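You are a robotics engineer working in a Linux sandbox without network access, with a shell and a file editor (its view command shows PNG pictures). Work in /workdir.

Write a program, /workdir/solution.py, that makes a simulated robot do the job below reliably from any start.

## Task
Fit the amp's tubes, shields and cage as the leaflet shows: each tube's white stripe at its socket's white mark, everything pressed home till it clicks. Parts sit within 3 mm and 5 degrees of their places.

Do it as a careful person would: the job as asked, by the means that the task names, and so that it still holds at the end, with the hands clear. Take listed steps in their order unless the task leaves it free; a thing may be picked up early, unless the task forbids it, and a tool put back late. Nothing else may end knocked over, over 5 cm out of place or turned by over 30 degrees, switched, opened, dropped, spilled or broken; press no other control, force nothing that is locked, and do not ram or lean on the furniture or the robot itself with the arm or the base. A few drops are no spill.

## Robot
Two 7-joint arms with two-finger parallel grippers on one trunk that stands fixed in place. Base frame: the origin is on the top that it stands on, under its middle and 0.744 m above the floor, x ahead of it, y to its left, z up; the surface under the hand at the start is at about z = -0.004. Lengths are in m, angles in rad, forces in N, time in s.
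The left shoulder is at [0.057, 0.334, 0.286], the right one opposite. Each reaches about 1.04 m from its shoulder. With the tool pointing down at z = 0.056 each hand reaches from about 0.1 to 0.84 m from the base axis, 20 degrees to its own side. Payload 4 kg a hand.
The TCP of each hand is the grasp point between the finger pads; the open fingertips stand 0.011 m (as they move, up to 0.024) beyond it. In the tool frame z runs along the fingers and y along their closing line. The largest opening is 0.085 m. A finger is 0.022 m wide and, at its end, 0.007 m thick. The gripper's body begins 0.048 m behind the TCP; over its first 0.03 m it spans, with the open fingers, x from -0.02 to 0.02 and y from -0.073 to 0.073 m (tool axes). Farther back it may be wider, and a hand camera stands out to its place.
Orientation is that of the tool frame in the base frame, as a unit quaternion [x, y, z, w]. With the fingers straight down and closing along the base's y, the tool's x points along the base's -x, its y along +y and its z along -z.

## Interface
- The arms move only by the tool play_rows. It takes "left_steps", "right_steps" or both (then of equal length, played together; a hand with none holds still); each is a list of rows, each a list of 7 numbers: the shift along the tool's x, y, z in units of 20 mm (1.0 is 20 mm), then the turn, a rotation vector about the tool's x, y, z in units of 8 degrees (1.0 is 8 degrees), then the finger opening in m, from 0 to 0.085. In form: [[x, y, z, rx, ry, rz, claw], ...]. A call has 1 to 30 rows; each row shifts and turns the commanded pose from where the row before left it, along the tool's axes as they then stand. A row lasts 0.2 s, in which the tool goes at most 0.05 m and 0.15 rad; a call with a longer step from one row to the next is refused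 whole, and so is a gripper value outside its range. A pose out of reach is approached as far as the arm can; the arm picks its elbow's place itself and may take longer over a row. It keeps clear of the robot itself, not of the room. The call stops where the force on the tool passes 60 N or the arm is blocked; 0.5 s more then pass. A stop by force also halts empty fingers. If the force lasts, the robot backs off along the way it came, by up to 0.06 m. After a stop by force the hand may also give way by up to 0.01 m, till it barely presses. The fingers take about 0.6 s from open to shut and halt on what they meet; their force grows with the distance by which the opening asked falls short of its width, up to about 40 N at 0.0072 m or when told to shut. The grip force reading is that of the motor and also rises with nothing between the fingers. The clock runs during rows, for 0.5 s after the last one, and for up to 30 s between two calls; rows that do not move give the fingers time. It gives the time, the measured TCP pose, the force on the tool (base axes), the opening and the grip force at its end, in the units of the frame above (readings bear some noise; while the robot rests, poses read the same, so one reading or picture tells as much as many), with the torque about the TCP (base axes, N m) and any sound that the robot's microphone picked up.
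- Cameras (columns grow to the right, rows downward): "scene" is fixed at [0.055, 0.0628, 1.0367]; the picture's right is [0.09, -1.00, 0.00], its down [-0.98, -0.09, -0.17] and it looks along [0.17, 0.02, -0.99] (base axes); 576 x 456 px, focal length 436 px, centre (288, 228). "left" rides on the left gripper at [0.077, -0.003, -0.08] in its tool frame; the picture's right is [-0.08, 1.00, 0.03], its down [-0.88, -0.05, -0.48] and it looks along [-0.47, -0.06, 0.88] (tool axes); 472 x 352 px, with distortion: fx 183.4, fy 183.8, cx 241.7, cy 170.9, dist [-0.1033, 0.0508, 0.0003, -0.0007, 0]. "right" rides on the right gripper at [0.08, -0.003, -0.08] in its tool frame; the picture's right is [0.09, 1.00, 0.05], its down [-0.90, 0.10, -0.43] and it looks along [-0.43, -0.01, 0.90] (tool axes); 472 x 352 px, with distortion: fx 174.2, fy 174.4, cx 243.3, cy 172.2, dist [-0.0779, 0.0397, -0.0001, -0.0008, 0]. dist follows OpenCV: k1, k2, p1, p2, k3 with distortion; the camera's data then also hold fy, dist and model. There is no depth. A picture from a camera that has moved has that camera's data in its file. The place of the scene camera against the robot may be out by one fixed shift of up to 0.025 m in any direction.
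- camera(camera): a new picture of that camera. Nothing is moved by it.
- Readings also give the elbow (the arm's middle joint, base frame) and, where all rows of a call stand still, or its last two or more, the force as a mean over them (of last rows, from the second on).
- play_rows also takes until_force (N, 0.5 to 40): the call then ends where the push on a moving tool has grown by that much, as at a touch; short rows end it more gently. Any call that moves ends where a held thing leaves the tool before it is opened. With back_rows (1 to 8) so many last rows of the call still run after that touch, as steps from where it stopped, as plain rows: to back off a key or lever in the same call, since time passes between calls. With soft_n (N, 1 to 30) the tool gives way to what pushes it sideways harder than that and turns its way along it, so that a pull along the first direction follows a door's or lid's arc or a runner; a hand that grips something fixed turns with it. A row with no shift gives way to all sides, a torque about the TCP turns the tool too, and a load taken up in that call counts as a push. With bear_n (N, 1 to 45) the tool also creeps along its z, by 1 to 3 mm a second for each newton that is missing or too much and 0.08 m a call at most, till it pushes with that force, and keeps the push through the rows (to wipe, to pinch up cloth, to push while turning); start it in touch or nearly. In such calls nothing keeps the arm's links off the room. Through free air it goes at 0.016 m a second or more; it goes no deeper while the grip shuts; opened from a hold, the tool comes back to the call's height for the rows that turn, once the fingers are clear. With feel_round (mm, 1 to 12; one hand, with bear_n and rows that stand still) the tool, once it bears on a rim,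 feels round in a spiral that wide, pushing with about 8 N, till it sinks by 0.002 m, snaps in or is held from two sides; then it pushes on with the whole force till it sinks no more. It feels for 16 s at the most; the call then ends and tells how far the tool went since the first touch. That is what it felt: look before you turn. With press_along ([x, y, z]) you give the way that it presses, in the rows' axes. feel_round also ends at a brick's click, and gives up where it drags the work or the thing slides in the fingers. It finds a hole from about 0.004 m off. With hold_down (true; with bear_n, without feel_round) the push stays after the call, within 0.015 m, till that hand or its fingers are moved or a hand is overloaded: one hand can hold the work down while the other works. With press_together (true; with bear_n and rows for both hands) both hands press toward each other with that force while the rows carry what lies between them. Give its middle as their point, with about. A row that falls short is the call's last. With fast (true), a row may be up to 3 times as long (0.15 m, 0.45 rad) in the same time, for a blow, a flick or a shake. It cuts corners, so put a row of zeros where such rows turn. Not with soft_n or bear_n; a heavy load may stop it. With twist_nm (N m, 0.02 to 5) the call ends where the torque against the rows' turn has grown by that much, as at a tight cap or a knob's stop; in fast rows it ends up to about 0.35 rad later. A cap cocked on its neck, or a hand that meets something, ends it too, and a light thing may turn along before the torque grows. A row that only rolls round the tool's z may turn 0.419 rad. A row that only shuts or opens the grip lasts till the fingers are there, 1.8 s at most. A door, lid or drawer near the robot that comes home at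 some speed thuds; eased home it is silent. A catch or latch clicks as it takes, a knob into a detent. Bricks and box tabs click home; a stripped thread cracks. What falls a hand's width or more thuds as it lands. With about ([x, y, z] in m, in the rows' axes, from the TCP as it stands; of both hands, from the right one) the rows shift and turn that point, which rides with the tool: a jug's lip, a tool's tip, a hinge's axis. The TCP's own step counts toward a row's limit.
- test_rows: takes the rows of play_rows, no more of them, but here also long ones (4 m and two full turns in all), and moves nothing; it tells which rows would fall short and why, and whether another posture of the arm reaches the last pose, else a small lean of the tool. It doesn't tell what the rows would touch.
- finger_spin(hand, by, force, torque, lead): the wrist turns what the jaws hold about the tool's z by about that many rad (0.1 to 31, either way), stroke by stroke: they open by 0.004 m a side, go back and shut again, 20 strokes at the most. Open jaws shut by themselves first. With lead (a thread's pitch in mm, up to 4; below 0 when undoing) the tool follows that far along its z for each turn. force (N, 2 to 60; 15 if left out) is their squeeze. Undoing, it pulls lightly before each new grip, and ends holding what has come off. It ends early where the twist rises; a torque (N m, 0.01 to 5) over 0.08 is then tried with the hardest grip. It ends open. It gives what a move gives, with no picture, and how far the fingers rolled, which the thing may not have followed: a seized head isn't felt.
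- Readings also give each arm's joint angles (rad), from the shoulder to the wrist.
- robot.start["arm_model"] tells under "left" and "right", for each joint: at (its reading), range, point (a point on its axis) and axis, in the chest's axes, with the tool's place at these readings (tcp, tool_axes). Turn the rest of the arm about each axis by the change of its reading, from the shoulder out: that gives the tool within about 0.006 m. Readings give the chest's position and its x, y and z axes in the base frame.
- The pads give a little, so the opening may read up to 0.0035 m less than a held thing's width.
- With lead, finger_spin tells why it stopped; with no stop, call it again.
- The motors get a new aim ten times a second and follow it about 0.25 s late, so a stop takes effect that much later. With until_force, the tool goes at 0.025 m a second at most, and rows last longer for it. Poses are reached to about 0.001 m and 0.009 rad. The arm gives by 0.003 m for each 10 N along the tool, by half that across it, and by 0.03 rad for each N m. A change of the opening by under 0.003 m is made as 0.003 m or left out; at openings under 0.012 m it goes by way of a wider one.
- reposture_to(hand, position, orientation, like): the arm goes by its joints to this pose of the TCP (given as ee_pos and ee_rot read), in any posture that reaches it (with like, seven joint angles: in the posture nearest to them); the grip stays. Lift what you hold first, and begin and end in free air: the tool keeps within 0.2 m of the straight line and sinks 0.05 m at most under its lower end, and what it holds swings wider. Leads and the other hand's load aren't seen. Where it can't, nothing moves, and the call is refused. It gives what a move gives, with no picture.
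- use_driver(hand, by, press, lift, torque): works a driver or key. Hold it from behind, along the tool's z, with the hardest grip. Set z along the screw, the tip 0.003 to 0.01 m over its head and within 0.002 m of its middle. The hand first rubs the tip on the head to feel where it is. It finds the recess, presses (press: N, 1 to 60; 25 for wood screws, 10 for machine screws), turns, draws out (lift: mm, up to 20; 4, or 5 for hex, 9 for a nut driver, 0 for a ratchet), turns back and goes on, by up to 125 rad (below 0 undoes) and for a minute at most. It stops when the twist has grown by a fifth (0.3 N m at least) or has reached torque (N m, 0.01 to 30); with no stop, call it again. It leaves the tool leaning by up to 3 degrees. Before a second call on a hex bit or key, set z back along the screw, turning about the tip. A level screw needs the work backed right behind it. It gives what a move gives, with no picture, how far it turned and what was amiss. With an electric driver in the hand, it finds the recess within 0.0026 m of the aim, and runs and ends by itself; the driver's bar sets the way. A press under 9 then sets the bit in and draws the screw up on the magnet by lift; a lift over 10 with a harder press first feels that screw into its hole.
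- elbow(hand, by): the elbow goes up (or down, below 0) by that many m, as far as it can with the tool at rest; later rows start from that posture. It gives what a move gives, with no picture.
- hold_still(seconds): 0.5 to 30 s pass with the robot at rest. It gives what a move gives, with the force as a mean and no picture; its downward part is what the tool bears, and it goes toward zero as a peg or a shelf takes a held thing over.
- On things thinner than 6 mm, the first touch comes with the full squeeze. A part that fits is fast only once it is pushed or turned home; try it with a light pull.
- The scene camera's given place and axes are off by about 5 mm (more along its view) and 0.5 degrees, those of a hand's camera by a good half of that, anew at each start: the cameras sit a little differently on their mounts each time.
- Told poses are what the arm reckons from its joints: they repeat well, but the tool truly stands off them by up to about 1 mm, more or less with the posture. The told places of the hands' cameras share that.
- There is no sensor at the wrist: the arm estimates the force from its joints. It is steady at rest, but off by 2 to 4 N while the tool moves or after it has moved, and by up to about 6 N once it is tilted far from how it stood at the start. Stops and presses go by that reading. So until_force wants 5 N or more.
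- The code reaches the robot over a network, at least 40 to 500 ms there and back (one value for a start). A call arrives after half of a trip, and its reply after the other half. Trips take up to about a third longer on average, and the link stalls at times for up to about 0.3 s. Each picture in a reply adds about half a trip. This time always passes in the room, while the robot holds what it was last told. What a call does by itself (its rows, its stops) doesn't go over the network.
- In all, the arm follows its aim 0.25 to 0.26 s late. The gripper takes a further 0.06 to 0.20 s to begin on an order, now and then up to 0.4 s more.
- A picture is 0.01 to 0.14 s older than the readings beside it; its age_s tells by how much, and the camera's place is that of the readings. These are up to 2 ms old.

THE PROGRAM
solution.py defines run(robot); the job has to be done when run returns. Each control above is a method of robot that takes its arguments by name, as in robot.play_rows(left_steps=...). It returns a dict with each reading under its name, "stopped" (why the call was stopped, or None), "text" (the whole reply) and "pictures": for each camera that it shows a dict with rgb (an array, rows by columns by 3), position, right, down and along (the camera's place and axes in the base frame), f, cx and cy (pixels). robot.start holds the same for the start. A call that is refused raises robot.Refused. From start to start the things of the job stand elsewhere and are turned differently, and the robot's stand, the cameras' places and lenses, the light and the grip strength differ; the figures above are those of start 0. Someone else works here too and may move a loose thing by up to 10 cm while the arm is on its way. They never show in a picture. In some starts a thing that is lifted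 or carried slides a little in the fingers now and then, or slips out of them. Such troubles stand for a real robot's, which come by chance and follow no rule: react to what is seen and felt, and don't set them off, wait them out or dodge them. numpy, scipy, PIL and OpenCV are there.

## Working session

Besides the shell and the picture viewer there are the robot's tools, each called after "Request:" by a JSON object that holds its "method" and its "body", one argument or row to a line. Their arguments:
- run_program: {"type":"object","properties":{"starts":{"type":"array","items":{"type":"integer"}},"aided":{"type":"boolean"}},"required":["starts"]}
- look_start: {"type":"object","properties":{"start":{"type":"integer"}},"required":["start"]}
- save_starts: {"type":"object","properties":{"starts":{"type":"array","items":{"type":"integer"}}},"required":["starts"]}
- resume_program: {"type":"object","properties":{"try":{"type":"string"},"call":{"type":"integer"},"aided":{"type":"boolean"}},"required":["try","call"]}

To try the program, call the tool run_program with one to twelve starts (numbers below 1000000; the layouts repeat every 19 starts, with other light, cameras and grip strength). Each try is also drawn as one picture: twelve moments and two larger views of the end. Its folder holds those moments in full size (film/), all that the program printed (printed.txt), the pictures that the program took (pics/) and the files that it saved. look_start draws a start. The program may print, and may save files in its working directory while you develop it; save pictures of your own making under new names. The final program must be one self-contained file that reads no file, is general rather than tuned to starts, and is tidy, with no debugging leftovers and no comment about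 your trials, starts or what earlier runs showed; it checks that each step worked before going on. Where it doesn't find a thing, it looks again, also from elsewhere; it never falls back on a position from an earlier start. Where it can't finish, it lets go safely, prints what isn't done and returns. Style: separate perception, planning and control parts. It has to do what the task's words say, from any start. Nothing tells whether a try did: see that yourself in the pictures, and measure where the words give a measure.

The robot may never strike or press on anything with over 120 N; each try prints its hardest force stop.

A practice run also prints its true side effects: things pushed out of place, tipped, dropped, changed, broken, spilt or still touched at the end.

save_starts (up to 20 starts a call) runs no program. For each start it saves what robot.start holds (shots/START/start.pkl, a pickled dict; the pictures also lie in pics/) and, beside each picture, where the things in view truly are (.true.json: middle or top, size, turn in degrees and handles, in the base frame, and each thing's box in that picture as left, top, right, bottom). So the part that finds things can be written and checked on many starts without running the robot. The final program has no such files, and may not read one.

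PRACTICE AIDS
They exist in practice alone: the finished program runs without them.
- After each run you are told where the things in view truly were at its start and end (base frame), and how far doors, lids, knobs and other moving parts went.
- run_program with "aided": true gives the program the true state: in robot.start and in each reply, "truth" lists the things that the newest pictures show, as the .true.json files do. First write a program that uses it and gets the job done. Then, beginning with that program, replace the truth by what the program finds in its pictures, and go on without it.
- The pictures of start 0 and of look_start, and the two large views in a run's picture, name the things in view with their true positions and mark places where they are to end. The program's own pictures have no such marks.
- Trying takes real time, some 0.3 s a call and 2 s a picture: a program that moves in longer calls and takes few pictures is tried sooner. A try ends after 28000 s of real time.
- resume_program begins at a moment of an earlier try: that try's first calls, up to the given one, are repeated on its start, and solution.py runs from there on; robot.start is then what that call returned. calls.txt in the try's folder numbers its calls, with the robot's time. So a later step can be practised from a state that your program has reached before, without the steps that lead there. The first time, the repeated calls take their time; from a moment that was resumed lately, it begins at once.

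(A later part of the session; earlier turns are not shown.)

```bash
cd /workdir && cat src/a_head.py src/b_kit.py src/m_arm.py
```

```text
"""Fits a tube amp's tubes, shields and cage with two arms.

A part that lies on the bench is lifted by one hand and passed to the other, which takes it by
its top. The free hand's camera then measures how it is held, and the part is lowered onto its
seat and pressed home.

Sections: geometry, the kit, perception, planning, control, the job.
"""
from contextlib import suppress
from copy import copy
from dataclasses import dataclass, field, replace
from functools import cached_property, lru_cache, partial
from itertools import islice

import cv2
import numpy as np
from scipy import ndimage
from scipy.linalg import expm
from scipy.optimize import least_squares
from scipy.spatial.transform import Rotation

# ======================================================================================
# Geometry
# ======================================================================================

EX, EY, EZ = np.eye(3)
DOWN = np.diag([-1.0, 1.0, -1.0])
HANDS = ("left", "right")
DEBUG = {}  # DEV
note = checkpoint = lambda *a, **k: None  # DEV


def other(hand):
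    return "right" if hand == "left" else "left"


def unit(v):
    v = np.asarray(v, float)
    return v / (np.linalg.norm(v, axis=-1, keepdims=True) + 1e-12)


def turn(rotvec):
    return Rotation.from_rotvec(rotvec).as_matrix()


def rotvec(matrix):
    return Rotation.from_matrix(matrix).as_rotvec()


def wrap(angle):
    return (angle + np.pi) % (2 * np.pi) - np.pi


def angle_between(a, b):
    return float(np.arccos(np.clip(unit(a) @ unit(b), -1, 1)))


def heading(angle):
    angle = np.asarray(angle, float)
    return np.stack([np.cos(angle), np.sin(angle), np.zeros_like(angle)], -1)


def pose(position=(0, 0, 0), axes=np.eye(3)):
    matrix = np.eye(4)
    matrix[:3, :3], matrix[:3, 3] = axes, position
    return matrix


def spin(angle):
    return pose(axes=turn(EZ * angle))


def inverse(matrix):
    return pose(-matrix[:3, :3].T @ matrix[:3, 3], matrix[:3, :3].T)


def carry(matrix, points):
    return np.asarray(points, float) @ matrix[:3, :3].T + matrix[:3, 3]


def axes_from(z, x_hint):
    """Axes with the given z, and x as near to the hint as can be."""
    z = unit(z)
    y = np.cross(z, x_hint)
    if np.linalg.norm(y) < 1e-6:
        y = np.cross(z, np.roll(x_hint, 1))
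    y = unit(y)
    return np.column_stack([np.cross(y, z), y, z])


def on_level(motion, point):
    """The share of a motion, as it moves a point, that goes along the bench."""
    axes = turn(EZ * rotvec(motion[:3, :3]))
    return pose((carry(motion, point) - axes @ point) * [1, 1, 0], axes)


def grid(*ticks):
    return np.stack(np.meshgrid(*ticks, indexing="ij"), -1).reshape(-1, len(ticks))


def interpolate(start, end, step, swing):
    """Evenly spaced poses after `start` up to `end`, at most a step and a swing apart."""
    shift, twist = end[:3, 3] - start[:3, 3], rotvec(start[:3, :3].T @ end[:3, :3])
    count = max(1, int(np.ceil(max(np.linalg.norm(shift) / step, np.linalg.norm(twist) / swing))))
    return [pose(start[:3, 3] + shift * share, start[:3, :3] @ turn(twist * share))
            for share in np.arange(1, count + 1) / count]


def angles_to(degrees, step):
    return np.radians(np.arange(0, degrees, step))


def bearing(azimuth, elevation):
    return np.cos(elevation) * heading(azimuth) + np.sin(elevation) * EZ


@dataclass
class Solid:
    """A box, or a cylinder along its z, given by its middle's pose and its half sizes."""
    frame: np.ndarray
    half: np.ndarray
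    is_round: bool = False

    def distance(self, points):
        local = (points - self.frame[:3, 3]) @ self.frame[:3, :3]
        if self.is_round:
            over = np.stack([np.hypot(local[..., 0], local[..., 1]) - self.half[0],
                             np.abs(local[..., 2]) - self.half[2]], -1)
        else:
            over = np.abs(local) - self.half
        return np.sqrt((np.maximum(over, 0) ** 2).sum(-1)) + np.minimum(over.max(-1), 0)

    def hides(self, eye, points):
        """Whether the lines from the eye to the points pass through the solid."""
        start = carry(inverse(self.frame), eye)
        run = carry(inverse(self.frame), points) - start + 1e-12
        ends = np.stack([(-self.half - start) / run, (self.half - start) / run])
        enter, leave = ends.min(0).max(-1), ends.max(0).min(-1)
        if self.is_round:
            square = (run[..., :2] ** 2).sum(-1)
            middle = -(run[..., :2] @ start[:2]) / square
            chord = np.sqrt(np.maximum(middle ** 2 - (start[:2] @ start[:2] - self.half[0] ** 2) / square, 0))
            enter, leave = np.maximum(enter, middle - chord), np.minimum(leave, middle + chord)
        return np.maximum(enter, 0) < np.minimum(leave, 1)


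def block(frame, low, high, is_round=False):
    low, high = np.asarray(low, float), np.asarray(high, float)
    return Solid(frame @ pose((low + high) / 2), (high - low) / 2, is_round)
# ======================================================================================
# The kit. Sizes are nominal; one common scale is measured on the amp.
# ======================================================================================

# The amp's frame lies on the bench under its row of sockets: x to its back, y to its left.
# The sockets' marks face its front.
SOCKET_Y = np.array([0.108, 0.045, -0.035, -0.095])
SOCKET_TOP, SOCKET_RADIUS, PIN_CIRCLE = 0.0754, 0.0155, 0.0088
CHASSIS = np.array([(-0.05, -0.15, 0.009), (0.12, 0.15, 0.062)])
TRANSFORMERS = np.array([(0.045, -0.125, 0.062), (0.115, 0.125, 0.13)])
CONTROLS = np.array([(-0.066, -0.135, 0.018), (-0.05, 0.05, 0.052)])
PLATE = np.array([(-0.023, -0.119, 0.062), (0.023, -0.011, 0.066)])

HOLDER = np.array([(-0.119, -0.0245, 0.003), (0.119, 0.0245, 0.022)])
HOLDER_PAD = np.array([(-0.12, -0.03, 0.0), (0.12, 0.03, 0.003)])
HOLDER_HOLES = grid((-0.09, -0.03, 0.03, 0.09), [0], [0.01])
PAGE_WIDTH, PAGE_HEIGHT, PAGE_LEAN = 0.412, 0.3, np.radians(30)

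PINS, LABEL, BASE_TOP = 0.012, (0.0185, 0.0235), 0.033
CAGE_BAR = 0.0585


@dataclass
class Amp:
    frame: np.ndarray
    scale: float

    @property
    def bench(self):
        return self.frame[2, 3]

    def point(self, local):
        return carry(self.frame, self.scale * np.asarray(local, float))

    def socket(self, index):
        return self.point([0, SOCKET_Y[index], SOCKET_TOP])

    def nudged(self, change):
        """Shifted by x, y, z, turned about the vertical and scaled."""
        return Amp(pose(change[:3]) @ self.frame @ spin(change[3]), self.scale + change[4])

    def solids(self):
        return [block(self.frame, *self.scale * box) for box in (CHASSIS * [(1, 1, 0), (1, 1, 1)], TRANSFORMERS, CONTROLS)]


@dataclass(frozen=True)
class Kind:
    """A sort of part. Its frame lies at its foot, with z toward its top; seated, it has the amp's axes.

    If it goes down to within `lead_in` of its seat without a push, it has found its way in.
    """
    name: str
    length: float
    radius: float
    top_radius: float
    base_tone: tuple = ()
    half_width: float = 0.0
    lead_in: float = 0.0045

    @property
    def is_tube(self):
        return bool(self.base_tone)

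    @property
    def anchor(self):
        """The height of its most telling spot."""
        return (PINS + BASE_TOP) / 2 if self.is_tube else self.length / 2


PREAMP = Kind("preamp tube", 0.0715, 0.0142, 0.0132, (0.92, 0.58, 0.33))
POWER = Kind("power tube", 0.0895, 0.0155, 0.0145, (0.3, 0.3, 0.3))
RECTIFIER = Kind("rectifier", 0.0965, 0.016, 0.0151, (1.1, 0.32, 0.3))
SHIELD = Kind("shield", 0.077, 0.0185, 0.0185, lead_in=0.0055)
CAGE = Kind("cage", 0.106, 0.0265, 0.0265, half_width=0.058, lead_in=0.0036)

# The leaflet's steps: each part and where its foot sits in the amp's frame.
STEPS = [(kind, (0, y, SOCKET_TOP - PINS)) for kind, y in zip((PREAMP, PREAMP, POWER, RECTIFIER), SOCKET_Y)]
STEPS += [(SHIELD, (0, y, CHASSIS[1, 2])) for y in SOCKET_Y[:2]]
STEPS += [(CAGE, (0, SOCKET_Y[2:].mean(), CHASSIS[1, 2]))]


@dataclass(eq=False)
class Part:
    kind: Kind
    scale: float
    frame: np.ndarray
    score: float = 0.0

    @property
    def length(self):
        return self.kind.length * self.scale

    @property
    def radius(self):
        return self.kind.radius * self.scale

    @property
    def axis(self):
        return self.frame[:3, 2]

    @property
    def middle(self):
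        return carry(self.frame, EZ * self.length / 2)

    @property
    def corners(self):
        side = max(self.radius, self.kind.half_width * self.scale)
        return np.array([(-self.radius, -side, 0), (self.radius, side, self.length)])

    def point(self, local):
        return carry(self.frame, self.scale * np.asarray(local, float))

    def moved(self, matrix):
        return replace(self, frame=matrix @ self.frame)

    def flipped(self):
        """The same place, with top and foot exchanged."""
        return replace(self, frame=self.frame @ pose(EZ * self.length, np.diag([1.0, -1.0, -1.0])))

    def solid(self):
        return block(self.frame, *self.corners, self.kind is not CAGE)
# ======================================================================================
# Planning: the arms
# ======================================================================================

def split_zyz(matrices):
    """Both ways to write each rotation as turns about z, y and z."""
    m = matrices
    first = np.stack([np.arctan2(m[:, 1, 2], m[:, 0, 2]), np.arccos(np.clip(m[:, 2, 2], -1, 1)),
                      np.arctan2(m[:, 2, 1], -m[:, 2, 0])], -1)
    return first, wrap(first * [1, -1, 1] + [np.pi, 0, np.pi])


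class Arm:
    """Kinematics of one arm in the base frame. Postures are rows of seven joint angles."""

    def __init__(self, model, chest):
        self.at = np.array(model["at"])
        self.low, self.high = np.array(model["range"]).T
        self.points = carry(chest, model["point"])
        self.axes = unit(np.array(model["axis"]) @ chest[:3, :3].T)
        tool_axes = Rotation.from_matrix(np.array(model["tool_axes"]).T).as_matrix()
        self.tool = chest @ pose(model["tcp"], tool_axes)
        self.skew = np.array([np.cross(np.eye(3), axis) for axis in self.axes])
        points, axes, tool = (x[0] for x in self.forward(np.zeros(7)))
        self.signs = np.sign(axes[np.arange(7), [2, 1, 2, 1, 2, 1, 2]])
        self.shoulder = np.append(points[0, :2], points[1, 2])
        self.upper, self.fore = points[3, 2] - points[1, 2], points[5, 2] - points[3, 2]
        self.hand = tool[2, 3] - points[5, 2]
        self.upright = tool[:3, :3]

    def forward(self, postures):
        """Joint points, joint axes and tool poses."""
        change = np.atleast_2d(postures) - self.at
        count = len(change)
        sines, versines = np.sin(change)[..., None, None], 1 - np.cos(change)[..., None, None]
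        rotation, shift = np.tile(np.eye(3), (count, 1, 1)), np.zeros((count, 3))
        points, axes = np.empty((2, count, 7, 3))
        for i, skew in enumerate(self.skew):
            points[:, i] = rotation @ self.points[i] + shift
            axes[:, i] = rotation @ self.axes[i]
            rotation = rotation @ (np.eye(3) + sines[:, i] * skew + versines[:, i] * (skew @ skew))
            shift = points[:, i] - rotation @ self.points[i]
        tools = np.tile(np.eye(4), (count, 1, 1))
        tools[:, :3, :3] = rotation @ self.tool[:3, :3]
        tools[:, :3, 3] = rotation @ self.tool[:3, 3] + shift
        return points, axes, tools

    def slack(self, postures):
        """Distance to the nearest joint limit."""
        return np.minimum(postures - self.low, self.high - postures).min(-1)

    def settle(self, postures, targets, rounds=4):
        """Least change of the postures that puts the tool at the targets, and whether it does."""
        postures = np.array(np.atleast_2d(postures), float)
        for _ in range(rounds):
            points, axes, tools = self.forward(postures)
            error = np.hstack([targets[..., :3, 3] - tools[:, :3, 3],
                               0.3 * rotvec(targets[..., :3, :3] @ tools[:, :3, :3].transpose(0, 2, 1))])
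            jacobian = np.concatenate([np.cross(axes, tools[:, None, :3, 3] - points), 0.3 * axes], -1)
            normal = jacobian.transpose(0, 2, 1) @ jacobian + 1e-5 * np.eye(6)
            postures += np.clip((jacobian @ np.linalg.solve(normal, error[..., None]))[..., 0], -0.4, 0.4)
        return postures, np.linalg.norm(error, axis=1) < 0.002

    def bend(self, target):
        """The elbow's angle for a tool pose."""
        span = np.linalg.norm(target[:3, 3] - self.hand * target[:3, 2] - self.shoulder)
        return np.arccos(np.clip((span ** 2 - self.upper ** 2 - self.fore ** 2) / (2 * self.upper * self.fore), -1, 1))

    def has_room_for(self, target):
        return 0.45 < self.bend(target) < self.high[3] - 0.05

    def postures(self, target, slack=0.08):
        """Postures that reach a tool pose, with the elbow at places all round its circle."""
        line = target[:3, 3] - self.hand * target[:3, 2] - self.shoulder
        span, bend = np.linalg.norm(line), self.bend(target)
        if not self.has_room_for(target):
            return np.empty((0, 7))
        along = (self.upper ** 2 - self.fore ** 2 + span ** 2) / (2 * span)
        outward = heading(np.radians(np.arange(-126, 127, 14))) @ axes_from(line, EZ).T
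        upper = unit(along * unit(line) + np.sqrt(self.upper ** 2 - along ** 2) * outward)
        hinge = unit(np.cross(upper, line))
        shoulder = np.stack([np.cross(hinge, upper), hinge, upper], -1)
        wrist = (shoulder @ turn(EY * bend)).transpose(0, 2, 1) @ target[:3, :3] @ self.upright.T
        elbow = np.full((len(upper), 1), bend)
        found = np.vstack([np.hstack([a, elbow, b]) for a in split_zyz(shoulder) for b in split_zyz(wrist)])
        found *= self.signs
        found = found[self.slack(found) > slack - 0.05]
        if not len(found):
            return found
        found, reached = self.settle(found, target, 3)
        return found[reached & (self.slack(found) > slack)]
```

```bash
cd /workdir && cat src/n_world.py src/r_body.py
```

```text
# ======================================================================================
# Planning: room to move
# ======================================================================================

NO_BALLS = np.empty((0, 4))


def trunk_solids():
    """The mast between the robot's arms, and the plates that they stand on."""
    return [block(pose(), (-0.06, -0.056, -0.02), (0.052, 0.056, 0.1), True),
            *(block(pose((0.057, y, 0)), (-0.05, -0.05, -0.02), (0.05, 0.05, 0.017)) for y in (-0.334, 0.334)),
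            block(pose(), (-0.12, -0.032, 0.09), (0.078, 0.032, 0.135)),
            block(pose((-0.005, 0, 0.12), turn(EY * -0.245)), (-0.028, -0.028, 0), (0.028, 0.028, 0.9), True)]


def unknown_room():
    """What to keep clear of before anything has been seen."""
    return trunk_solids() + [block(pose(), (-1, -2, -1), (2, 2, 0.15)), block(pose(), (0.45, -2, -1), (2, 2, 0.29)),
                             block(pose(), (0.64, -2, -1), (2, 2, 2))]


def room(bench, headroom):
    """The bench top with headroom over it, the wall behind the leaflet, and the unseen sides."""
    page = bench.leaflet
    foot = pose(carry(page.frame, page.half * [-1, 0, -1]), axes_from(EZ, page.frame[:3, 0]))
    return [block(pose(), (-1, -2, -1), (2, 2, bench.amp.bench + headroom)), block(foot, (0.21, -2, -1), (2, 2, 2)),
            block(pose(), (0.4, 0.53, -1), (2, 2, 0.29)), block(pose(), (-1, 0.56, -1), (2, 2, 0.08)),
            block(pose(), (-1, -2, -1), (2, -0.58, 0.15))]


def fingertip(width):
    """How far the fingertips stand beyond the TCP at an opening."""
    return np.sqrt(0.0575 ** 2 - (width / 2 - 0.0057) ** 2) - 0.033


def hand_balls(width, camera):
    """Balls (x, y, z, radius) in the tool frame that fill out a hand with its camera."""
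    tip, half = fingertip(width), width / 2
    swing = 0.695 - np.arcsin((half - 0.0057) / 0.0575)
    crank = np.array([0.0306 + 0.0317 * np.cos(swing - 0.12), -0.0835 + 0.0317 * np.sin(swing - 0.12)])
    side = [(x, half + radius - 0.0005, tip - back, radius) for back, radius in ((0.0035, 0.0042), (0.01, 0.0052))
            for x in (radius - 0.0117, 0, 0.0117 - radius)]
    side += [(x, half + 0.007, tip - 0.019, 0.007) for x in (-0.005, 0.005)]
    side += [(x, half + 0.009, tip - 0.031, 0.009) for x in (-0.004, 0.004)]
    side += [(0, half + 0.017, tip - 0.043, 0.011)]
    for y, z in np.linspace([half + 0.0075, tip - 0.0445], [0.0132, -0.0775], 4)[:3]:
        side += [(x, y, z, 0.0075) for x in (-0.013, 0.013)]
    for y, z in np.linspace([half + 0.0255, tip - 0.051], crank, 3):
        side += [(x, y, z, 0.01) for x in (-0.006, 0.006)]
    side += [(x, 0.021, -0.086, 0.023) for x in (-0.009, 0.009)]
    side += [(0.052, 0.028, -0.158, 0.024), (-0.04, 0.008, -0.1, 0.022)]
    side = np.array(side)
    middle = [(0, 0, -0.115, 0.043), (0, 0, -0.155, 0.046), (0.052, 0, -0.158, 0.024),
              (*(camera + [0.006, 0, -0.014]), 0.026)]
    return np.vstack([side, side * [1, -1, 1, 1], middle])


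def place_balls(frames, balls):
    """The balls as they stand at each of the poses."""
    frames = frames.reshape(-1, 4, 4)
    centres = balls[:, :3] @ frames[:, :3, :3].transpose(0, 2, 1) + frames[:, None, :3, 3]
    return np.concatenate([centres, np.broadcast_to(balls[:, 3:], centres.shape[:2] + (1,))], -1)


def link_balls(points):
    """Balls along the upper arm, the forearm and the wrist, from the joints' points."""
    balls = []
    for start, end, shares, radius in ((1, 3, np.linspace(0, 1, 8), 0.062),
                                       (3, 5, np.linspace(0.17, 1, 6), 0.054),
                                       (5, 6, (0.33, 0.66), 0.046)):
        for share in shares:
            centre = points[:, start] + share * (points[:, end] - points[:, start])
            balls.append(np.column_stack([centre, np.full(len(centre), radius)]))
    return np.stack(balls, 1)


def gap_to_solids(balls, solids, horizon=0.06):
    """For each set of balls its least distance to the solids, up to the horizon."""
    gaps = np.full(len(balls), horizon)
    low, high = balls[..., :3].min(0), balls[..., :3].max(0)
    spread = np.linalg.norm(high - low, axis=1) / 2 + balls[0, :, 3]
    for solid in solids:
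        near = solid.distance((low + high) / 2) - spread < horizon
        if near.any():
            gaps = np.minimum(gaps, (solid.distance(balls[:, near, :3]) - balls[:, near, 3]).min(1))
    return gaps


def gap_to_balls(balls, others):
    """For each set of balls its least distance to other balls."""
    squares = ((balls[..., :3] ** 2).sum(-1)[..., None] + (others[..., :3] ** 2).sum(-1)[..., None, :]
               - 2 * balls[..., :3] @ np.swapaxes(others[..., :3], -1, -2))
    return (np.sqrt(np.maximum(squares, 0)) - balls[..., 3:] - others[..., None, :, 3]).min((1, 2))


@dataclass
class Stance:
    """How an arm stands: its posture, its opening and the balls of its load in the tool frame."""
    arm: Arm
    camera: np.ndarray
    posture: np.ndarray
    width: float
    load: np.ndarray = field(default_factory=NO_BALLS.copy)

    def hand(self):
        return np.vstack([hand_balls(self.width, self.camera[:3, 3]), self.load])

    def balls(self):
        points, _, tools = self.arm.forward(self.posture)
        return np.vstack([link_balls(points)[0], place_balls(tools, self.hand())[0]])

    def column(self):
        return block(pose(self.arm.shoulder), (-0.052, -0.052, -0.4), (0.052, 0.052, 0), True)


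class Mover:
    """Plans for one arm among the solids, while the other arm stands still."""

    MARGIN = 0.015
    WEIGHTS = np.array([1.0, 1.2, 0.8, 1.0, 0.6, 0.6, 0.25])

    def __init__(self, stance, partner, solids, partner_balls=None):
        self.stance, self.arm, self.solids = stance, stance.arm, solids
        self.columns = [stance.column(), partner.column()]
        self.hand = stance.hand()
        self.others = partner.balls() if partner_balls is None else partner_balls
        self.random = np.random.default_rng(0)

    def arm_gaps(self, postures):
        """Clearance of the links, and of the hand from its own arm."""
        points, _, tools = self.arm.forward(postures)
        links, hand = link_balls(points), place_balls(tools, self.hand)
        gaps = [gap_to_solids(links[:, 1:], self.solids), gap_to_solids(links[:, 8:], self.columns),
                gap_to_solids(hand, self.columns), gap_to_balls(hand, links[:, :7])]
        if len(self.others):
            gaps.append(gap_to_balls(links, self.others))
        return np.min(gaps, axis=0)

    def hand_gaps(self, tools):
        hand = place_balls(tools, self.hand)
        gaps = gap_to_solids(hand, self.solids + self.columns)
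        return np.minimum(gaps, gap_to_balls(hand, self.others)) if len(self.others) else gaps

    def gaps(self, postures):
        return np.minimum(self.arm_gaps(postures), self.hand_gaps(self.arm.forward(postures)[2]))

    def effort(self, postures):
        """Joint travel from the present posture, with a surcharge on awkward postures."""
        travel = np.linalg.norm((postures - self.stance.posture) * self.WEIGHTS, axis=1)
        twisted = np.maximum(np.abs(postures[:, [0, 2, 4]]) - [1.6, 2.0, 1.9], 0).sum(1)
        cramped = np.maximum(0.25 - self.arm.slack(postures), 0)
        return travel + 1.5 * twisted + 4 * cramped + 0.5 * np.maximum(np.abs(postures[:, 1]) - 1.1, 0)

    def options(self, tool, margin=MARGIN):
        """Clear postures for a tool pose and their efforts, the best first."""
        postures = self.arm.postures(tool)
        if not len(postures):
            return postures, np.empty(0)
        gaps = self.arm_gaps(postures)
        efforts = self.effort(postures) + 20 * np.maximum(0.045 - gaps, 0)
        order = [i for i in np.argsort(efforts) if gaps[i] > margin]
        return postures[order], efforts[order]

    def follow(self, posture, tools, margin=0.008):
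        """The posture after straight moves through the tool poses; None if the arm can't follow."""
        trail = []
        for tool in tools:
            for step in interpolate(self.arm.forward(posture)[2][0], tool, 0.03, 0.3):
                (posture,), (reached,) = self.arm.settle(posture, step, 3)
                if not reached or self.arm.slack(posture) < 0.05:
                    return None
                trail.append(posture)
        return posture if self.arm_gaps(np.array(trail)).min() > margin else None

    def _between(self, a, b):
        return np.linspace(a, b, int(np.abs((b - a) * self.WEIGHTS).sum() / 0.05) + 3)

    def route(self, goal):
        """Postures that lead to the goal by straight joint moves; None if none are found."""
        start = self.stance.posture
        ends = np.array([start, goal])
        end_gaps = self.gaps(ends) - 0.001

        def is_clear(a, b):
            postures = self._between(a, b)
            away = np.linalg.norm((postures[:, None] - ends) * self.WEIGHTS, axis=-1)
            needed = np.minimum(0.022, (end_gaps + 0.03 * away).min(1))
            return all((self.gaps(postures[i::3]) > needed[i::3]).all() for i in range(3))

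        path = [start, goal] if is_clear(start, goal) else self._search(start, goal, is_clear)
        if path is None:
            return None
        path = self._shorten(path, is_clear)
        return [posture for a, b in zip(path, path[1:]) for posture in self._legs(a, b)]

    def _search(self, start, goal, is_clear):
        """Grows a tree of clear moves from each end until the two meet."""
        trees = [[[start]], [[goal]]]
        for attempt in range(500):
            grown, facing = trees[attempt % 2], trees[1 - attempt % 2]
            branch = grown[self.random.integers(len(grown)) if attempt > 12 else 0]
            if attempt < 6 or attempt % 3 == 0:
                shift = self.random.normal(0, 0.01 * min(attempt, 7), 3) + EZ * (0.06 + 0.04 * (attempt // 2 % 3))
                tool = pose(shift) @ self.arm.forward(branch[-1])[2][0]
                new = self.arm.settle(branch[-1], tool)[0][0]
            else:
                pull = self.random.uniform(0, 0.7, 7) * (facing[0][0] - branch[-1])
                new = branch[-1] + pull + self.random.normal(0, 0.25, 7)
            new = np.clip(new, self.arm.low + 0.1, self.arm.high - 0.1)
            if new[3] < 0.4 or min(abs(new[1]), abs(new[5])) < 0.15 or not is_clear(branch[-1], new):
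                continue
            grown.append(branch + [new])
            for twig in sorted(facing, key=lambda b: np.linalg.norm((b[-1] - new) * self.WEIGHTS))[:3]:
                if is_clear(new, twig[-1]):
                    path = grown[-1] + twig[::-1]
                    return path[::-1] if attempt % 2 else path
        return None

    @staticmethod
    def _shorten(path, is_clear):
        kept = [0]
        while kept[-1] < len(path) - 1:
            here = kept[-1]
            kept.append(next(i for i in range(len(path) - 1, here, -1)
                             if i == here + 1 or is_clear(path[here], path[i])))
        return [path[i] for i in kept]

    def _legs(self, a, b):
        """Splits a joint move until the tool keeps near the straight line on each leg."""
        trace = self.arm.forward(np.linspace(a, b, 13))[2][:, :3, 3]
        bulge = np.linalg.norm(trace - np.linspace(trace[0], trace[-1], 13), axis=1).max()
        if bulge < 0.12 and trace[:, 2].min() > min(trace[0, 2], trace[-1, 2]) - 0.03:
            return [b]
        return self._legs(a, (a + b) / 2) + self._legs((a + b) / 2, b)

    def viewpoints(self, target, offsets, rolls):
        """Tool poses and postures that put the camera at one of the offsets from the target.

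        Earlier offsets are preferred. The target shows in the half that the fingers leave free.
        """
        sight = self.stance.camera @ pose(axes=turn(EX * 0.2))
        found = []
        for rank, offset in enumerate(offsets):
            eye = pose(target + offset, axes_from(-np.asarray(offset), EY))
            tools = np.array([eye @ spin(roll) @ inverse(sight) for roll in np.radians(rolls)])
            for tool in tools[self.hand_gaps(tools) > self.MARGIN]:
                postures, efforts = self.options(tool)
                if len(postures):
                    found.append((efforts[0] + 0.6 * rank, tool, postures[0]))
            if len(found) > 2 and min(f[0] for f in found) < 0.6 * rank + 1.6:
                break
        return [(tool, posture) for _, tool, posture in sorted(found, key=lambda f: f[0])]
# ======================================================================================
# Control: the robot
# ======================================================================================

class Setback(Exception):
    """A step did not work; the caller may look again and repeat it."""


class NoWay(Setback):
    """An arm finds no way to a pose. It has met nothing."""


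class Body:
    """The robot's readings and its basic moves."""

    def __init__(self, robot):
        self.robot, self.readings = robot, dict(robot.start)
        chest = pose(self.readings["chest position"], np.array(self.readings["chest axes"]).T)
        self.arms = {hand: Arm(self.readings["arm_model"][hand], chest) for hand in HANDS}
        self.cameras = {hand: inverse(self.tool(hand)) @ View(self.readings["pictures"][hand], hand).told
                        for hand in HANDS}
        self.mounts = {camera: np.zeros(6) for camera in HANDS + ("scene",)}
        self.aims = {hand: self.tool(hand) for hand in HANDS}
        self.openings = {hand: OPEN for hand in HANDS}
        self.loads = {hand: NO_BALLS for hand in HANDS}
        self.has_clicked = False
        self.attempt = 0

    def variation(self, size):
        """A level shift that is new at each repeated attempt, so that things are seen from elsewhere."""
        return size * min(self.attempt, 1) * heading(2.4 * self.attempt)

    def choose(self, plans):
        """The best of the plans, or at a repeated attempt one of the next best; None if there are none."""
        return ([None] + list(islice(plans, self.attempt % 4 + 1)))[-1]

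    def tool(self, hand):
        return pose(self.readings[hand + "_ee_pos"], Rotation.from_quat(self.readings[hand + "_ee_rot"]).as_matrix())

    def posture(self, hand):
        return np.array(self.readings[hand + "_joint angles"])

    def width(self, hand):
        return float(np.clip(self.readings[hand + "_width"], 0, OPEN))

    def force(self, hand):
        return np.array(self.readings[hand + "_ft_force"])

    def stance(self, hand):
        return Stance(self.arms[hand], self.cameras[hand], self.posture(hand), self.width(hand), self.loads[hand])

    def stances(self, hands):
        return {hand: self.stance(hand) for hand in hands}

    def mover(self, hand, solids):
        return Mover(self.stance(hand), self.stance(other(hand)), solids)

    def _take_in(self, reply):
        self.readings.update(reply)
        self.has_clicked |= "snap" in str(reply.get("heard"))
        return reply["stopped"]

    def picture(self, camera):
        data = self.robot.camera(camera=camera)["pictures"][camera]
        view = View(data, camera, self.mounts[camera])
        view.tools = {hand: self.tool(hand) for hand in HANDS}
        view.blockers = np.vstack([replace(self.stance(hand), load=NO_BALLS).balls() for hand in HANDS])
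        return view

    def play(self, hand, aims, **options):
        """Leads the tool through the poses, one a row. Tells why it stopped early, if it did."""
        for first in range(0, len(aims), 30):
            rows, before = [], self.aims[hand]
            for aim in aims[first:first + 30]:
                step, before = inverse(before) @ aim, aim
                rows.append([*(step[:3, 3] / 0.02).tolist(), *(np.degrees(rotvec(step[:3, :3])) / 8).tolist(),
                             float(self.openings[hand])])
            try:
                stopped = self._take_in(self.robot.play_rows(**{hand + "_steps": rows}, **options))
            except self.robot.Refused as refusal:
                raise Setback(f"the {hand} arm refused a move: {refusal}") from None
            self.aims[hand] = self.tool(hand) if stopped else before
            if stopped:
                return stopped
        return None

    def glide(self, hand, target, step=0.025, swing=0.12, **options):
        return self.play(hand, interpolate(self.aims[hand], target, step, swing), **options)

    def shift(self, hand, way, step=0.025):
        return self.glide(hand, pose(way) @ self.aims[hand], step)

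    def back_off(self, hand):
        return self.glide(hand, self.aims[hand] @ pose(EZ * -0.065), 0.012)

    def grip(self, hand, opening):
        self.openings[hand] = float(np.clip(opening, 0, OPEN))
        self.play(hand, [self.aims[hand]] * 2)
        return self.width(hand)

    def travel(self, hand, tool, posture, solids):
        """Goes by the joints to a tool pose along a clear route."""
        route = self.mover(hand, solids).route(posture)
        if route is None:
            raise NoWay(f"there is no clear route for the {hand} arm")
        for like in route[:-1]:
            self._swing(hand, like)
        self._swing(hand, route[-1], tool)

    def _swing(self, hand, like, aim=None, halvings=3):
        """One straight move of the joints; in halves where the arm won't take it whole."""
        aim = self.arms[hand].forward(like)[2][0] if aim is None else aim
        try:
            stopped = self._take_in(self.robot.reposture_to(
                hand=hand, position=aim[:3, 3].tolist(), like=like.tolist(),
                orientation=Rotation.from_matrix(aim[:3, :3]).as_quat().tolist()))
        except self.robot.Refused as refusal:
            note("refused", hand=hand, a=self.posture(hand), b=like)  # DEV
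            if not halvings:
                raise NoWay(f"the {hand} arm refused a move: {refusal}") from None
            self._swing(hand, (self.posture(hand) + like) / 2, None, halvings - 1)
            self._swing(hand, like, aim, halvings - 1)
            return
        self.aims[hand] = self.tool(hand) if stopped else aim
        if stopped:
            raise Setback(f"the {hand} arm was stopped: {stopped}")
        if np.abs(self.posture(hand) - like).max() > 0.6:
            raise NoWay(f"the {hand} arm took another posture than planned")
```

```bash
cd /workdir && cat src/p_grasp.py src/q_shove.py
```

```text
# ======================================================================================
# Planning: grasps, handovers and seats
# ======================================================================================

OPEN, EMPTY = 0.085, 0.0008
TOP_GRIP = 0.028
CAGE_WALL = 0.003


@dataclass
class Grasp:
    """A tool pose with the jaws' opening before they shut and the width that they should then hold."""
    tool: np.ndarray
    opening: float
    width: float
    cost: float = 0.0
    hand: str = None
    posture: np.ndarray = None

    @property
    def approach(self):
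        return self.tool @ pose(EZ * -0.07)

    def moved(self, matrix):
        return replace(self, tool=matrix @ self.tool)


def is_top_hold(part):
    """Whether a part, given in the tool frame, is held by its top."""
    return part.axis[2] < -0.85


def jaws_at(tips, forward, closing, width):
    """Both tool poses that put the middle between the fingertips at a point."""
    tool = pose(tips - forward * fingertip(width), axes_from(forward, np.cross(closing, forward)))
    return tool, tool @ spin(np.pi)


def top_grasps(part, rolls):
    width = 2 * part.kind.top_radius * part.scale
    tips = carry(part.frame, EZ * (part.length - TOP_GRIP))
    for roll in [0.0] if part.kind is CAGE else rolls:
        for tool in jaws_at(tips, -part.axis, part.frame[:3, :3] @ heading(roll), width):
            for play, cost in ((0.022, 0), (0.01, 0.6)):
                yield Grasp(tool, width + play, width, cost)


def side_grasps(part):
    """Grasps across a round part that leave its top free for the other hand."""
    down = axes_from(part.axis, -EZ)[:, 0]
    highest = part.length - TOP_GRIP - 0.016
    for height, roll, pitch, depth in grid((0.017, 0.0225, 0.029, 0.046), (0, 12, -12, 24, -24, 36, -36),
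                                           (-30, -15, 0, 15, 30, 45, 60), (0.01, 0.007, 0.0045)):
        if height * part.scale > highest:
            continue
        width = 2 * part.scale * (part.kind.radius if height < 0.04 else part.kind.top_radius)
        across = turn(part.axis * np.radians(roll)) @ down
        forward = np.cos(np.radians(pitch)) * across + np.sin(np.radians(pitch)) * part.axis
        cost = abs(roll) / 30 + abs(pitch - 5) / 40 + 20 * abs(height - 0.0225) + 250 * (0.01 - depth)
        for tool in jaws_at(part.point(EZ * height) + depth * forward, forward, np.cross(across, part.axis), width):
            camera_in_way = 0.7 * (tool[:3, 0] @ part.axis > 0)
            for play, tight in ((0.018, 0), (0.009, 0.4), (0.004, 1.2)):
                yield Grasp(tool, width + play, width, cost + camera_in_way + tight)


def wall_grasps(cage):
    """Pinches of a wall at the cage's open end, the inner finger passing under the next wall's edge."""
    half = cage.corners[1]
    for up, side in ((EX, EY), (-EX, EY), (EY, EX), (-EY, EX)):
        for sign, pitch in grid((-1, 1), np.radians((35, 45, 60, 90))):
            forward, under = np.sin(pitch) * EZ - np.cos(pitch) * up, -np.cos(pitch) * EZ - np.sin(pitch) * up
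            corner = up * (half - CAGE_WALL) + sign * side * (half - CAGE_WALL / 2)
            tips = corner + 0.0145 * under + 0.029 * cage.scale * forward
            for tool in jaws_at(tips, forward, side, CAGE_WALL):
                cost = abs(pitch - 0.8) + 0.3 * (tool[:3, 0] @ under < 0)
                yield Grasp(cage.frame @ tool, 0.022, CAGE_WALL, cost)


def grasps_of(part):
    """The grasps of a loose part that come from above."""
    if part.axis[2] > 0.9:
        grasps = top_grasps(part, angles_to(180, 15))
    else:
        grasps = wall_grasps(part) if part.kind is CAGE else side_grasps(part)
    return [grasp for grasp in grasps if grasp.tool[2, 2] < -0.45]


def clear_grasps(grasps, solids, camera, motions=(), least=0.0008):
    """The grasps for which the hand has room, also through the motions; the best first."""
    groups, clear = {}, []
    for grasp in grasps:
        groups.setdefault(grasp.opening, []).append(grasp)
    for opening, group in groups.items():
        tools, balls = np.array([grasp.tool for grasp in group]), hand_balls(opening, camera[:3, 3])
        stages = [tools @ pose(EZ * -back) for back in (-0.001, 0.015, 0.04, 0.07)] + [m @ tools for m in motions]
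        gaps = np.full(len(tools), 0.01)
        for stage in stages:
            if (left := gaps > least).any():
                gaps[left] = np.minimum(gaps[left], gap_to_solids(place_balls(stage[left], balls), solids, 0.01))
        clear += [replace(grasp, cost=grasp.cost + 500 * max(0.0035 - gap, 0))
                  for grasp, gap in zip(group, gaps) if gap > least]
    return sorted(clear, key=lambda grasp: grasp.cost)


def reachable(mover, tools, tries=3):
    """The best posture for the first tool pose from which the arm can follow the others, and its effort."""
    postures, efforts = mover.options(tools[0])
    for posture, effort in list(zip(postures, efforts))[:tries]:
        if len(tools) == 1 or mover.follow(posture, tools[1:]) is not None:
            return posture, effort
    return None, np.inf


def plan_grasp(grasps, stances, solids, motions=(), least=0.0008):
    """The best of the grasps that an arm can reach, lead through the motions and lift; or None.

    Earlier stances are preferred. The other arm is taken to be out of the way.
    """
    best, tried = None, set()
    for rank, (hand, stance) in enumerate(stances.items()):
        clear = clear_grasps(grasps, solids + [s.column() for s in stances.values()], stance.camera, motions, least)
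        if not clear:
            break
        mover = Mover(stance, stances[other(hand)], solids, NO_BALLS)
        for grasp in clear:
            if best is not None and grasp.cost + 0.7 * rank > best.cost - 0.3:
                break
            key = (hand, *np.round(grasp.tool[:3, :3], 2).ravel(), *np.round(grasp.tool[:3, 3] / 0.04))
            if key not in tried:
                tried.add(key)
                path = [grasp.approach, grasp.tool] + [motion @ grasp.tool for motion in motions]
                posture, effort = reachable(mover, path + [pose(EZ * 0.07) @ path[-1]])
                cost = grasp.cost + 0.7 * rank + 0.1 * effort
                if posture is not None and (best is None or cost < best.cost):
                    best = replace(grasp, cost=cost, hand=hand, posture=posture)
    return best


def part_balls(part):
    """Balls that cover a part."""
    if part.kind is CAGE:
        centres, radius = part.point(grid([0], np.linspace(-0.042, 0.042, 4), np.linspace(0.016, 0.09, 4))), 0.033
    else:
        centres, radius = part.point(grid([0], [0], np.linspace(0.01, part.kind.length - 0.01, 5))), part.radius + 0.002
    return np.column_stack([centres, np.full(len(centres), radius)])


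def receiving_grasps(part, giver_tool):
    """Top grasps of a held part; jaws that cross the giver's straighten it and come first."""
    closing = part.frame[:3, :3].T @ giver_tool[:3, 1]
    grasps = top_grasps(part, np.arctan2(closing[1], closing[0]) + np.array([np.pi / 2, 0]))
    return [replace(grasp, cost=abs(grasp.tool[:3, 1] @ giver_tool[:3, 1])) for grasp in grasps if not grasp.cost]


def plan_receipt(part, giver, taker, solids):
    """How the taker gets at the top of the part that the giver holds as it stands, or None."""
    giver_tool = giver.arm.forward(giver.posture)[2][0]
    mover = Mover(replace(taker, width=2 * part.radius + 0.022), replace(giver, load=NO_BALLS), solids)
    found = []
    for grasp in receiving_grasps(part, giver_tool):
        if mover.hand_gaps(np.array([grasp.tool, grasp.approach])).min() > 0.002:
            posture, effort = reachable(mover, [grasp.approach, grasp.tool], 2)
            if posture is not None:
                found.append(replace(grasp, cost=grasp.cost + 0.3 * effort, posture=posture))
    return min(found, key=lambda grasp: grasp.cost, default=None)


def plan_handovers(held, giver, taker, solids, bench_height):
    """Tool poses and postures in which the giver can offer its part: low, and in front of the amp."""
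    side = np.sign(taker.arm.shoulder[1])
    mover, offers = Mover(giver, taker, solids), []
    for x, y, z, azimuth, elevation, roll in grid((0.21, 0.27, 0.33), (-0.16, -0.08, 0), (0.15, 0.21, 0.28),
                                                  (90, 65), (10, 40, 70), (0, 40, -40, 90, -90)):
        axis = bearing(side * np.radians(azimuth), np.radians(elevation))
        axes = axes_from(axis, -EZ) @ turn(EZ * np.radians(roll)) @ axes_from(held.axis, EZ).T
        tool = pose([x, side * y, bench_height + z] - axes @ held.middle, axes)
        offers.append((8 * x + 10 * z + abs(roll) / 60 + abs(elevation - 25) / 60, tool))
    gaps = mover.hand_gaps(np.array([tool for _, tool in offers]))
    for _, tool in sorted((offer for offer, gap in zip(offers, gaps) if gap > 0.03), key=lambda offer: offer[0]):
        part = held.moved(tool)
        reach = next(top_grasps(part, [0.0]))
        if not (giver.arm.has_room_for(tool @ pose(EZ * -0.06)) and taker.arm.has_room_for(reach.approach)):
            continue
        body = np.array([(0, 0, -back, 0.075) for back in (0.08, 0.16, 0.24)])
        if gap_to_solids(place_balls(reach.tool, body), solids)[0] < 0.01:
            continue
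        posture, _ = reachable(mover, [tool, tool @ pose(EZ * -0.06)], 2)
        if (posture is not None and plan_receipt(part, replace(giver, posture=posture), taker, solids)
                and mover.route(posture)):
            yield tool, posture


def plan_showings(held, holder, watcher, solids, bench_height):
    """Poses in which the holder can turn its part a full turn before the watcher's camera.

    Yields the holder's tool pose and posture, the way to turn, and the watcher's tool pose and posture.
    """
    side, mover = np.sign(watcher.arm.shoulder[1]), Mover(holder, watcher, solids)
    way = -1.0 if holder.posture[6] > 0 else 1.0
    distance = {CAGE: 0.21, SHIELD: 0.15}.get(held.kind, 0.125)
    for z, y, x, elevation, azimuth in grid((0.09, 0.14, 0.2), (0.04, -0.03, -0.1), (0.21, 0.27), (45, 65), (70, 40)):
        foot = np.array([x, side * y, bench_height + z])
        axes = axes_from(bearing(side * np.radians(azimuth), -np.radians(elevation)), EZ)
        tool = pose(foot, axes) @ pose(EZ * -held.frame[2, 3])
        turning = np.array([tool @ spin(angle) for angle in angles_to(360, 30)])
        if mover.hand_gaps(turning).min() < 0.025 or not len(postures := mover.options(tool, 0.03)[0]):
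            continue
        posture = np.append(postures[0][:6], -2.79 * way)
        tool = tool @ spin(holder.arm.signs[6] * (posture[6] - postures[0][6]))
        wide = mover.hand[mover.hand[:, 3] > 0.0095]
        sweep = np.vstack([replace(holder, posture=posture).balls(), place_balls(turning, wide).reshape(-1, 4)])
        offsets = [(distance + more) * axes @ bearing(np.radians(around), np.radians(ahead))
                   for more, ahead, around in grid((0, 0.025), (0, 15), (0, 35, -35))]
        target = foot - 0.025 * axes[:, 2]
        for view in Mover(watcher, holder, solids, sweep).viewpoints(target, offsets, range(0, 360, 30))[:1]:
            if mover.route(posture) and Mover(watcher, replace(holder, posture=posture), solids).route(view[1]):
                yield tool, posture, way * holder.arm.signs[6], view


def plan_placing(held, frames, rise, mover):
    """The tool pose that puts a held part at one of the frames, and the posture for a rise above it."""
    found = []
    for frame in frames:
        tool = frame @ inverse(held.frame)
        above = pose(EZ * rise) @ tool
        if mover.hand_gaps(above[None])[0] > 0.003:
            posture, effort = reachable(mover, [above, pose(EZ * -0.012) @ tool])
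            if posture is not None:
                found.append((effort, tool, posture))
    return min(found, key=lambda option: option[0])[1:] if found else None


def plan_put_downs(held, bench, stance, partner):
    """Tool poses that rest a held part on a free spot, and the postures above them.

    A part held by its top is stood up, a tube in the holder; any other is laid down.
    """
    amp, upright = bench.amp, is_top_hold(held)
    in_holder = upright and held.kind.is_tube and bench.holder is not None
    spots = grid(np.arange(0.2, 0.5, 0.03), np.arange(-0.39, 0.4, 0.03), [amp.bench])
    spots = carry(bench.holder, amp.scale * HOLDER_HOLES) if in_holder else spots
    level = axes_from(held.axis, -EZ)
    mover = Mover(stance, partner, replace(bench, holder=None if in_holder else bench.holder).solids() + room(bench, -0.04))
    corners = carry(held.frame, grid(*held.corners.T)) if held.kind is CAGE or upright else None
    for spot in sorted(spots, key=lambda spot: np.linalg.norm(spot - stance.arm.shoulder * [0, 0.7, 0] - 0.3 * EX)):
        for angle in angles_to(360, 45):
            axes = (turn(EZ * angle) if upright else axes_from(heading(angle), EZ)) @ level.T
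            height = held.radius if corners is None else -((corners - held.middle) @ axes[2]).min()
            tool = pose(spot + EZ * height - axes @ held.middle, axes)
            if mover.hand_gaps(tool[None])[0] > 0.008:
                posture, _ = reachable(mover, [pose(EZ * 0.07) @ tool, tool])
                if posture is not None:
                    yield tool, posture
# ======================================================================================
# Planning: making room to grasp a part
# ======================================================================================

HOLDER_LEEWAY = (0.038, np.radians(21))


@dataclass
class Shove:
    """A hand that slides a part, or else the holder, over the bench by a shift (x, y, angle)."""
    part: Part
    grasp: Grasp
    shift: np.ndarray
    motions: np.ndarray


def pressing_holds(part):
    """Fingertips that bear on a lying part from above; a round one they straddle."""
    if part.kind is CAGE:
        top = part.middle + EZ * (np.abs(part.frame[2, :3]) @ part.solid().half)
        for angle, pitch in grid(angles_to(180, 30), (0, 0.35, -0.35)):
            closing = heading(angle)
            if part.solid().distance(top + 0.042 * closing) < 0.003:
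                for tool in jaws_at(top + EZ * 0.011 * abs(np.sin(pitch)), turn(closing * pitch) @ -EZ, closing, 0.07):
                    yield Grasp(tool, 0.07, 0.07, abs(pitch))
        return
    down = axes_from(part.axis, -EZ)[:, 0]
    for height, roll, pitch in grid((0.0225, 0.038, 0.05), (0, 0.2, -0.2, 0.4, -0.4), (0, 0.3, -0.3, 0.6, -0.6)):
        across = turn(part.axis * roll) @ down
        tips = part.point(EZ * height) - across * (0.75 * part.radius + 0.011 * abs(np.sin(pitch)))
        forward, opening = np.cos(pitch) * across + np.sin(pitch) * part.axis, 1.3 * part.radius
        for tool in jaws_at(tips, forward, np.cross(across, part.axis), opening):
            yield Grasp(tool, opening, opening, 3 * abs(roll) + 2 * abs(pitch) + 20 * abs(height - 0.038))


def holder_grasps(holder, scale):
    width = 2 * scale * HOLDER[1, 1]
    for along, pitch in grid(np.linspace(-0.1, 0.1, 11), (0, 0.3, -0.3, 0.55, -0.55)):
        for tool in jaws_at(scale * np.array([along, 0, 0.013]), turn(EY * pitch) @ -EZ, EY, width):
            yield Grasp(holder @ tool, width + 0.016, width, 6 * abs(along) + abs(pitch))


def free_slides(balls, centre, shifts, solids):
    """Those of the shifts about a centre that run the balls into nothing, each with its motions."""
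    stages = shifts[:, None] * np.linspace(0, 1, 9)[:, None]
    motions = np.tile(np.eye(4), stages.shape[:2] + (1, 1))
    motions[..., :3, :3] = turn(stages.reshape(-1, 3) * EZ).reshape(stages.shape + (3,))
    motions[..., :3, 3] = stages * [1, 1, 0] + centre - motions[..., :3, :3] @ centre
    placed = place_balls(motions, balls)
    free = np.ones(len(shifts), bool)
    for solid in solids:
        gaps = gap_to_solids(placed, [solid], 0.01).reshape(stages.shape[:2])
        free &= gaps.min(1) >= min(gaps[0, 0] - 0.0005, 0.006)
    return list(zip(shifts[free], motions[free, 1:]))


def shifts_round(lengths, degrees, along):
    ways = grid(lengths, np.arctan2(along[1], along[0]) + angles_to(360, 22.5), np.radians(degrees))
    return np.unique((ways[:, :1] * heading(ways[:, 1]) + ways[:, 2:] * EZ).round(6), axis=0)


def rim_balls(solid):
    """Small balls along a box's edges."""
    points = carry(solid.frame, np.vstack([box_outline(sign * np.ones(3), -solid.half, solid.half, 0.04)
                                           for sign in (1, -1)]).reshape(-1, 3))
    return np.unique(np.column_stack([points, np.full(len(points), 0.001)]).round(5), axis=0)


def part_slides(part, solids):
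    if part.kind is CAGE:
        balls, degrees = rim_balls(part.solid()), range(-120, 121, 30)
    else:
        balls, degrees = part_balls(part) - [0, 0, 0, 0.002], range(-60, 61, 30)
    shifts = shifts_round((0, 0.015, 0.03, 0.05, 0.08, 0.12, 0.17), degrees, part.axis)
    ends = part.middle + shifts
    in_reach = (ends[:, 0] > min(0.12, part.middle[0])) & (np.abs(ends[:, 1]) < max(0.42, abs(part.middle[1])))
    return free_slides(balls, part.middle, shifts[in_reach & shifts.any(1)], solids)


def holder_slides(bench, part, so_far):
    if bench.holder is None or bench.holder_solids()[0].distance(part.middle) > 0.1:
        return []
    shifts = shifts_round((0, 0.018, 0.036), range(-20, 21, 10), bench.holder[:3, 0])
    total = shifts + so_far
    allowed = (np.hypot(*total.T[:2]) < HOLDER_LEEWAY[0]) & (np.abs(total[:, 2]) < HOLDER_LEEWAY[1]) & shifts.any(1)
    rest = replace(bench, holder=None, loose=[part for part in bench.loose if not bench.in_holder(part)])
    outline = block(bench.holder, *bench.amp.scale * (HOLDER_PAD + [(0, 0, 0.008), (0, 0, 0.012)]))
    return free_slides(rim_balls(outline), bench.holder[:3, 3], shifts[allowed], room(rest, 0) + rest.solids())


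def plan_shove(part, bench, stances, holder_shift):
    """The first step of the least sliding of the holder and of the part that makes it easy to grasp."""
    def cost(shift):
        return 0.8 + 20 * np.hypot(*shift[:2]) + abs(shift[2])

    easy = [grasp.moved(inverse(part.frame)) for grasp in grasps_of(part)
            if grasp.cost < 1.7 and grasp.opening > grasp.width + 0.015]
    easy = list({tuple(grasp.tool[:3, :3].round(2).ravel()): grasp
                 for grasp in sorted(easy, key=lambda grasp: -grasp.cost)}.values())
    index = bench.loose.index(part)
    queue = [(0.0, None, None)] + [(cost(shift), (shift, motions), None)
                                   for shift, motions in holder_slides(bench, part, holder_shift)]
    for _ in range(2500):
        if not queue:
            break
        so_far, holder_slide, part_slide = queue.pop(min(range(len(queue)), key=lambda i: queue[i][0]))
        after = bench if holder_slide is None else bench.with_holder_moved(holder_slide[1][-1])
        moved = after.loose[index]
        solids = room(after, 0) + after.solids(moved)
        if part_slide is None and abs(moved.axis[2]) < 0.5:
            queue += [(so_far + 0.8 + cost(way[0]), holder_slide, way) for way in part_slides(moved, solids)]
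        frame = moved.frame if part_slide is None else part_slide[1][-1] @ moved.frame
        if not so_far or not plan_grasp([grasp.moved(frame) for grasp in easy], stances, solids, least=0.0025):
            continue
        shoves = []
        if holder_slide is not None:
            grasps = list(holder_grasps(bench.holder, bench.amp.scale))
            others = room(bench, 0) + replace(bench, holder=None).solids()
            shoves.append(Shove(None, plan_grasp(grasps, stances, others, holder_slide[1], 0.002), *holder_slide))
        if part_slide is not None:
            shoves.append(Shove(part, plan_grasp(list(pressing_holds(moved)), stances, solids, part_slide[1]), *part_slide))
        if all(shove.grasp for shove in shoves):
            DEBUG["shoves"] = shoves, _  # DEV
            return shoves[0]
    return None
```

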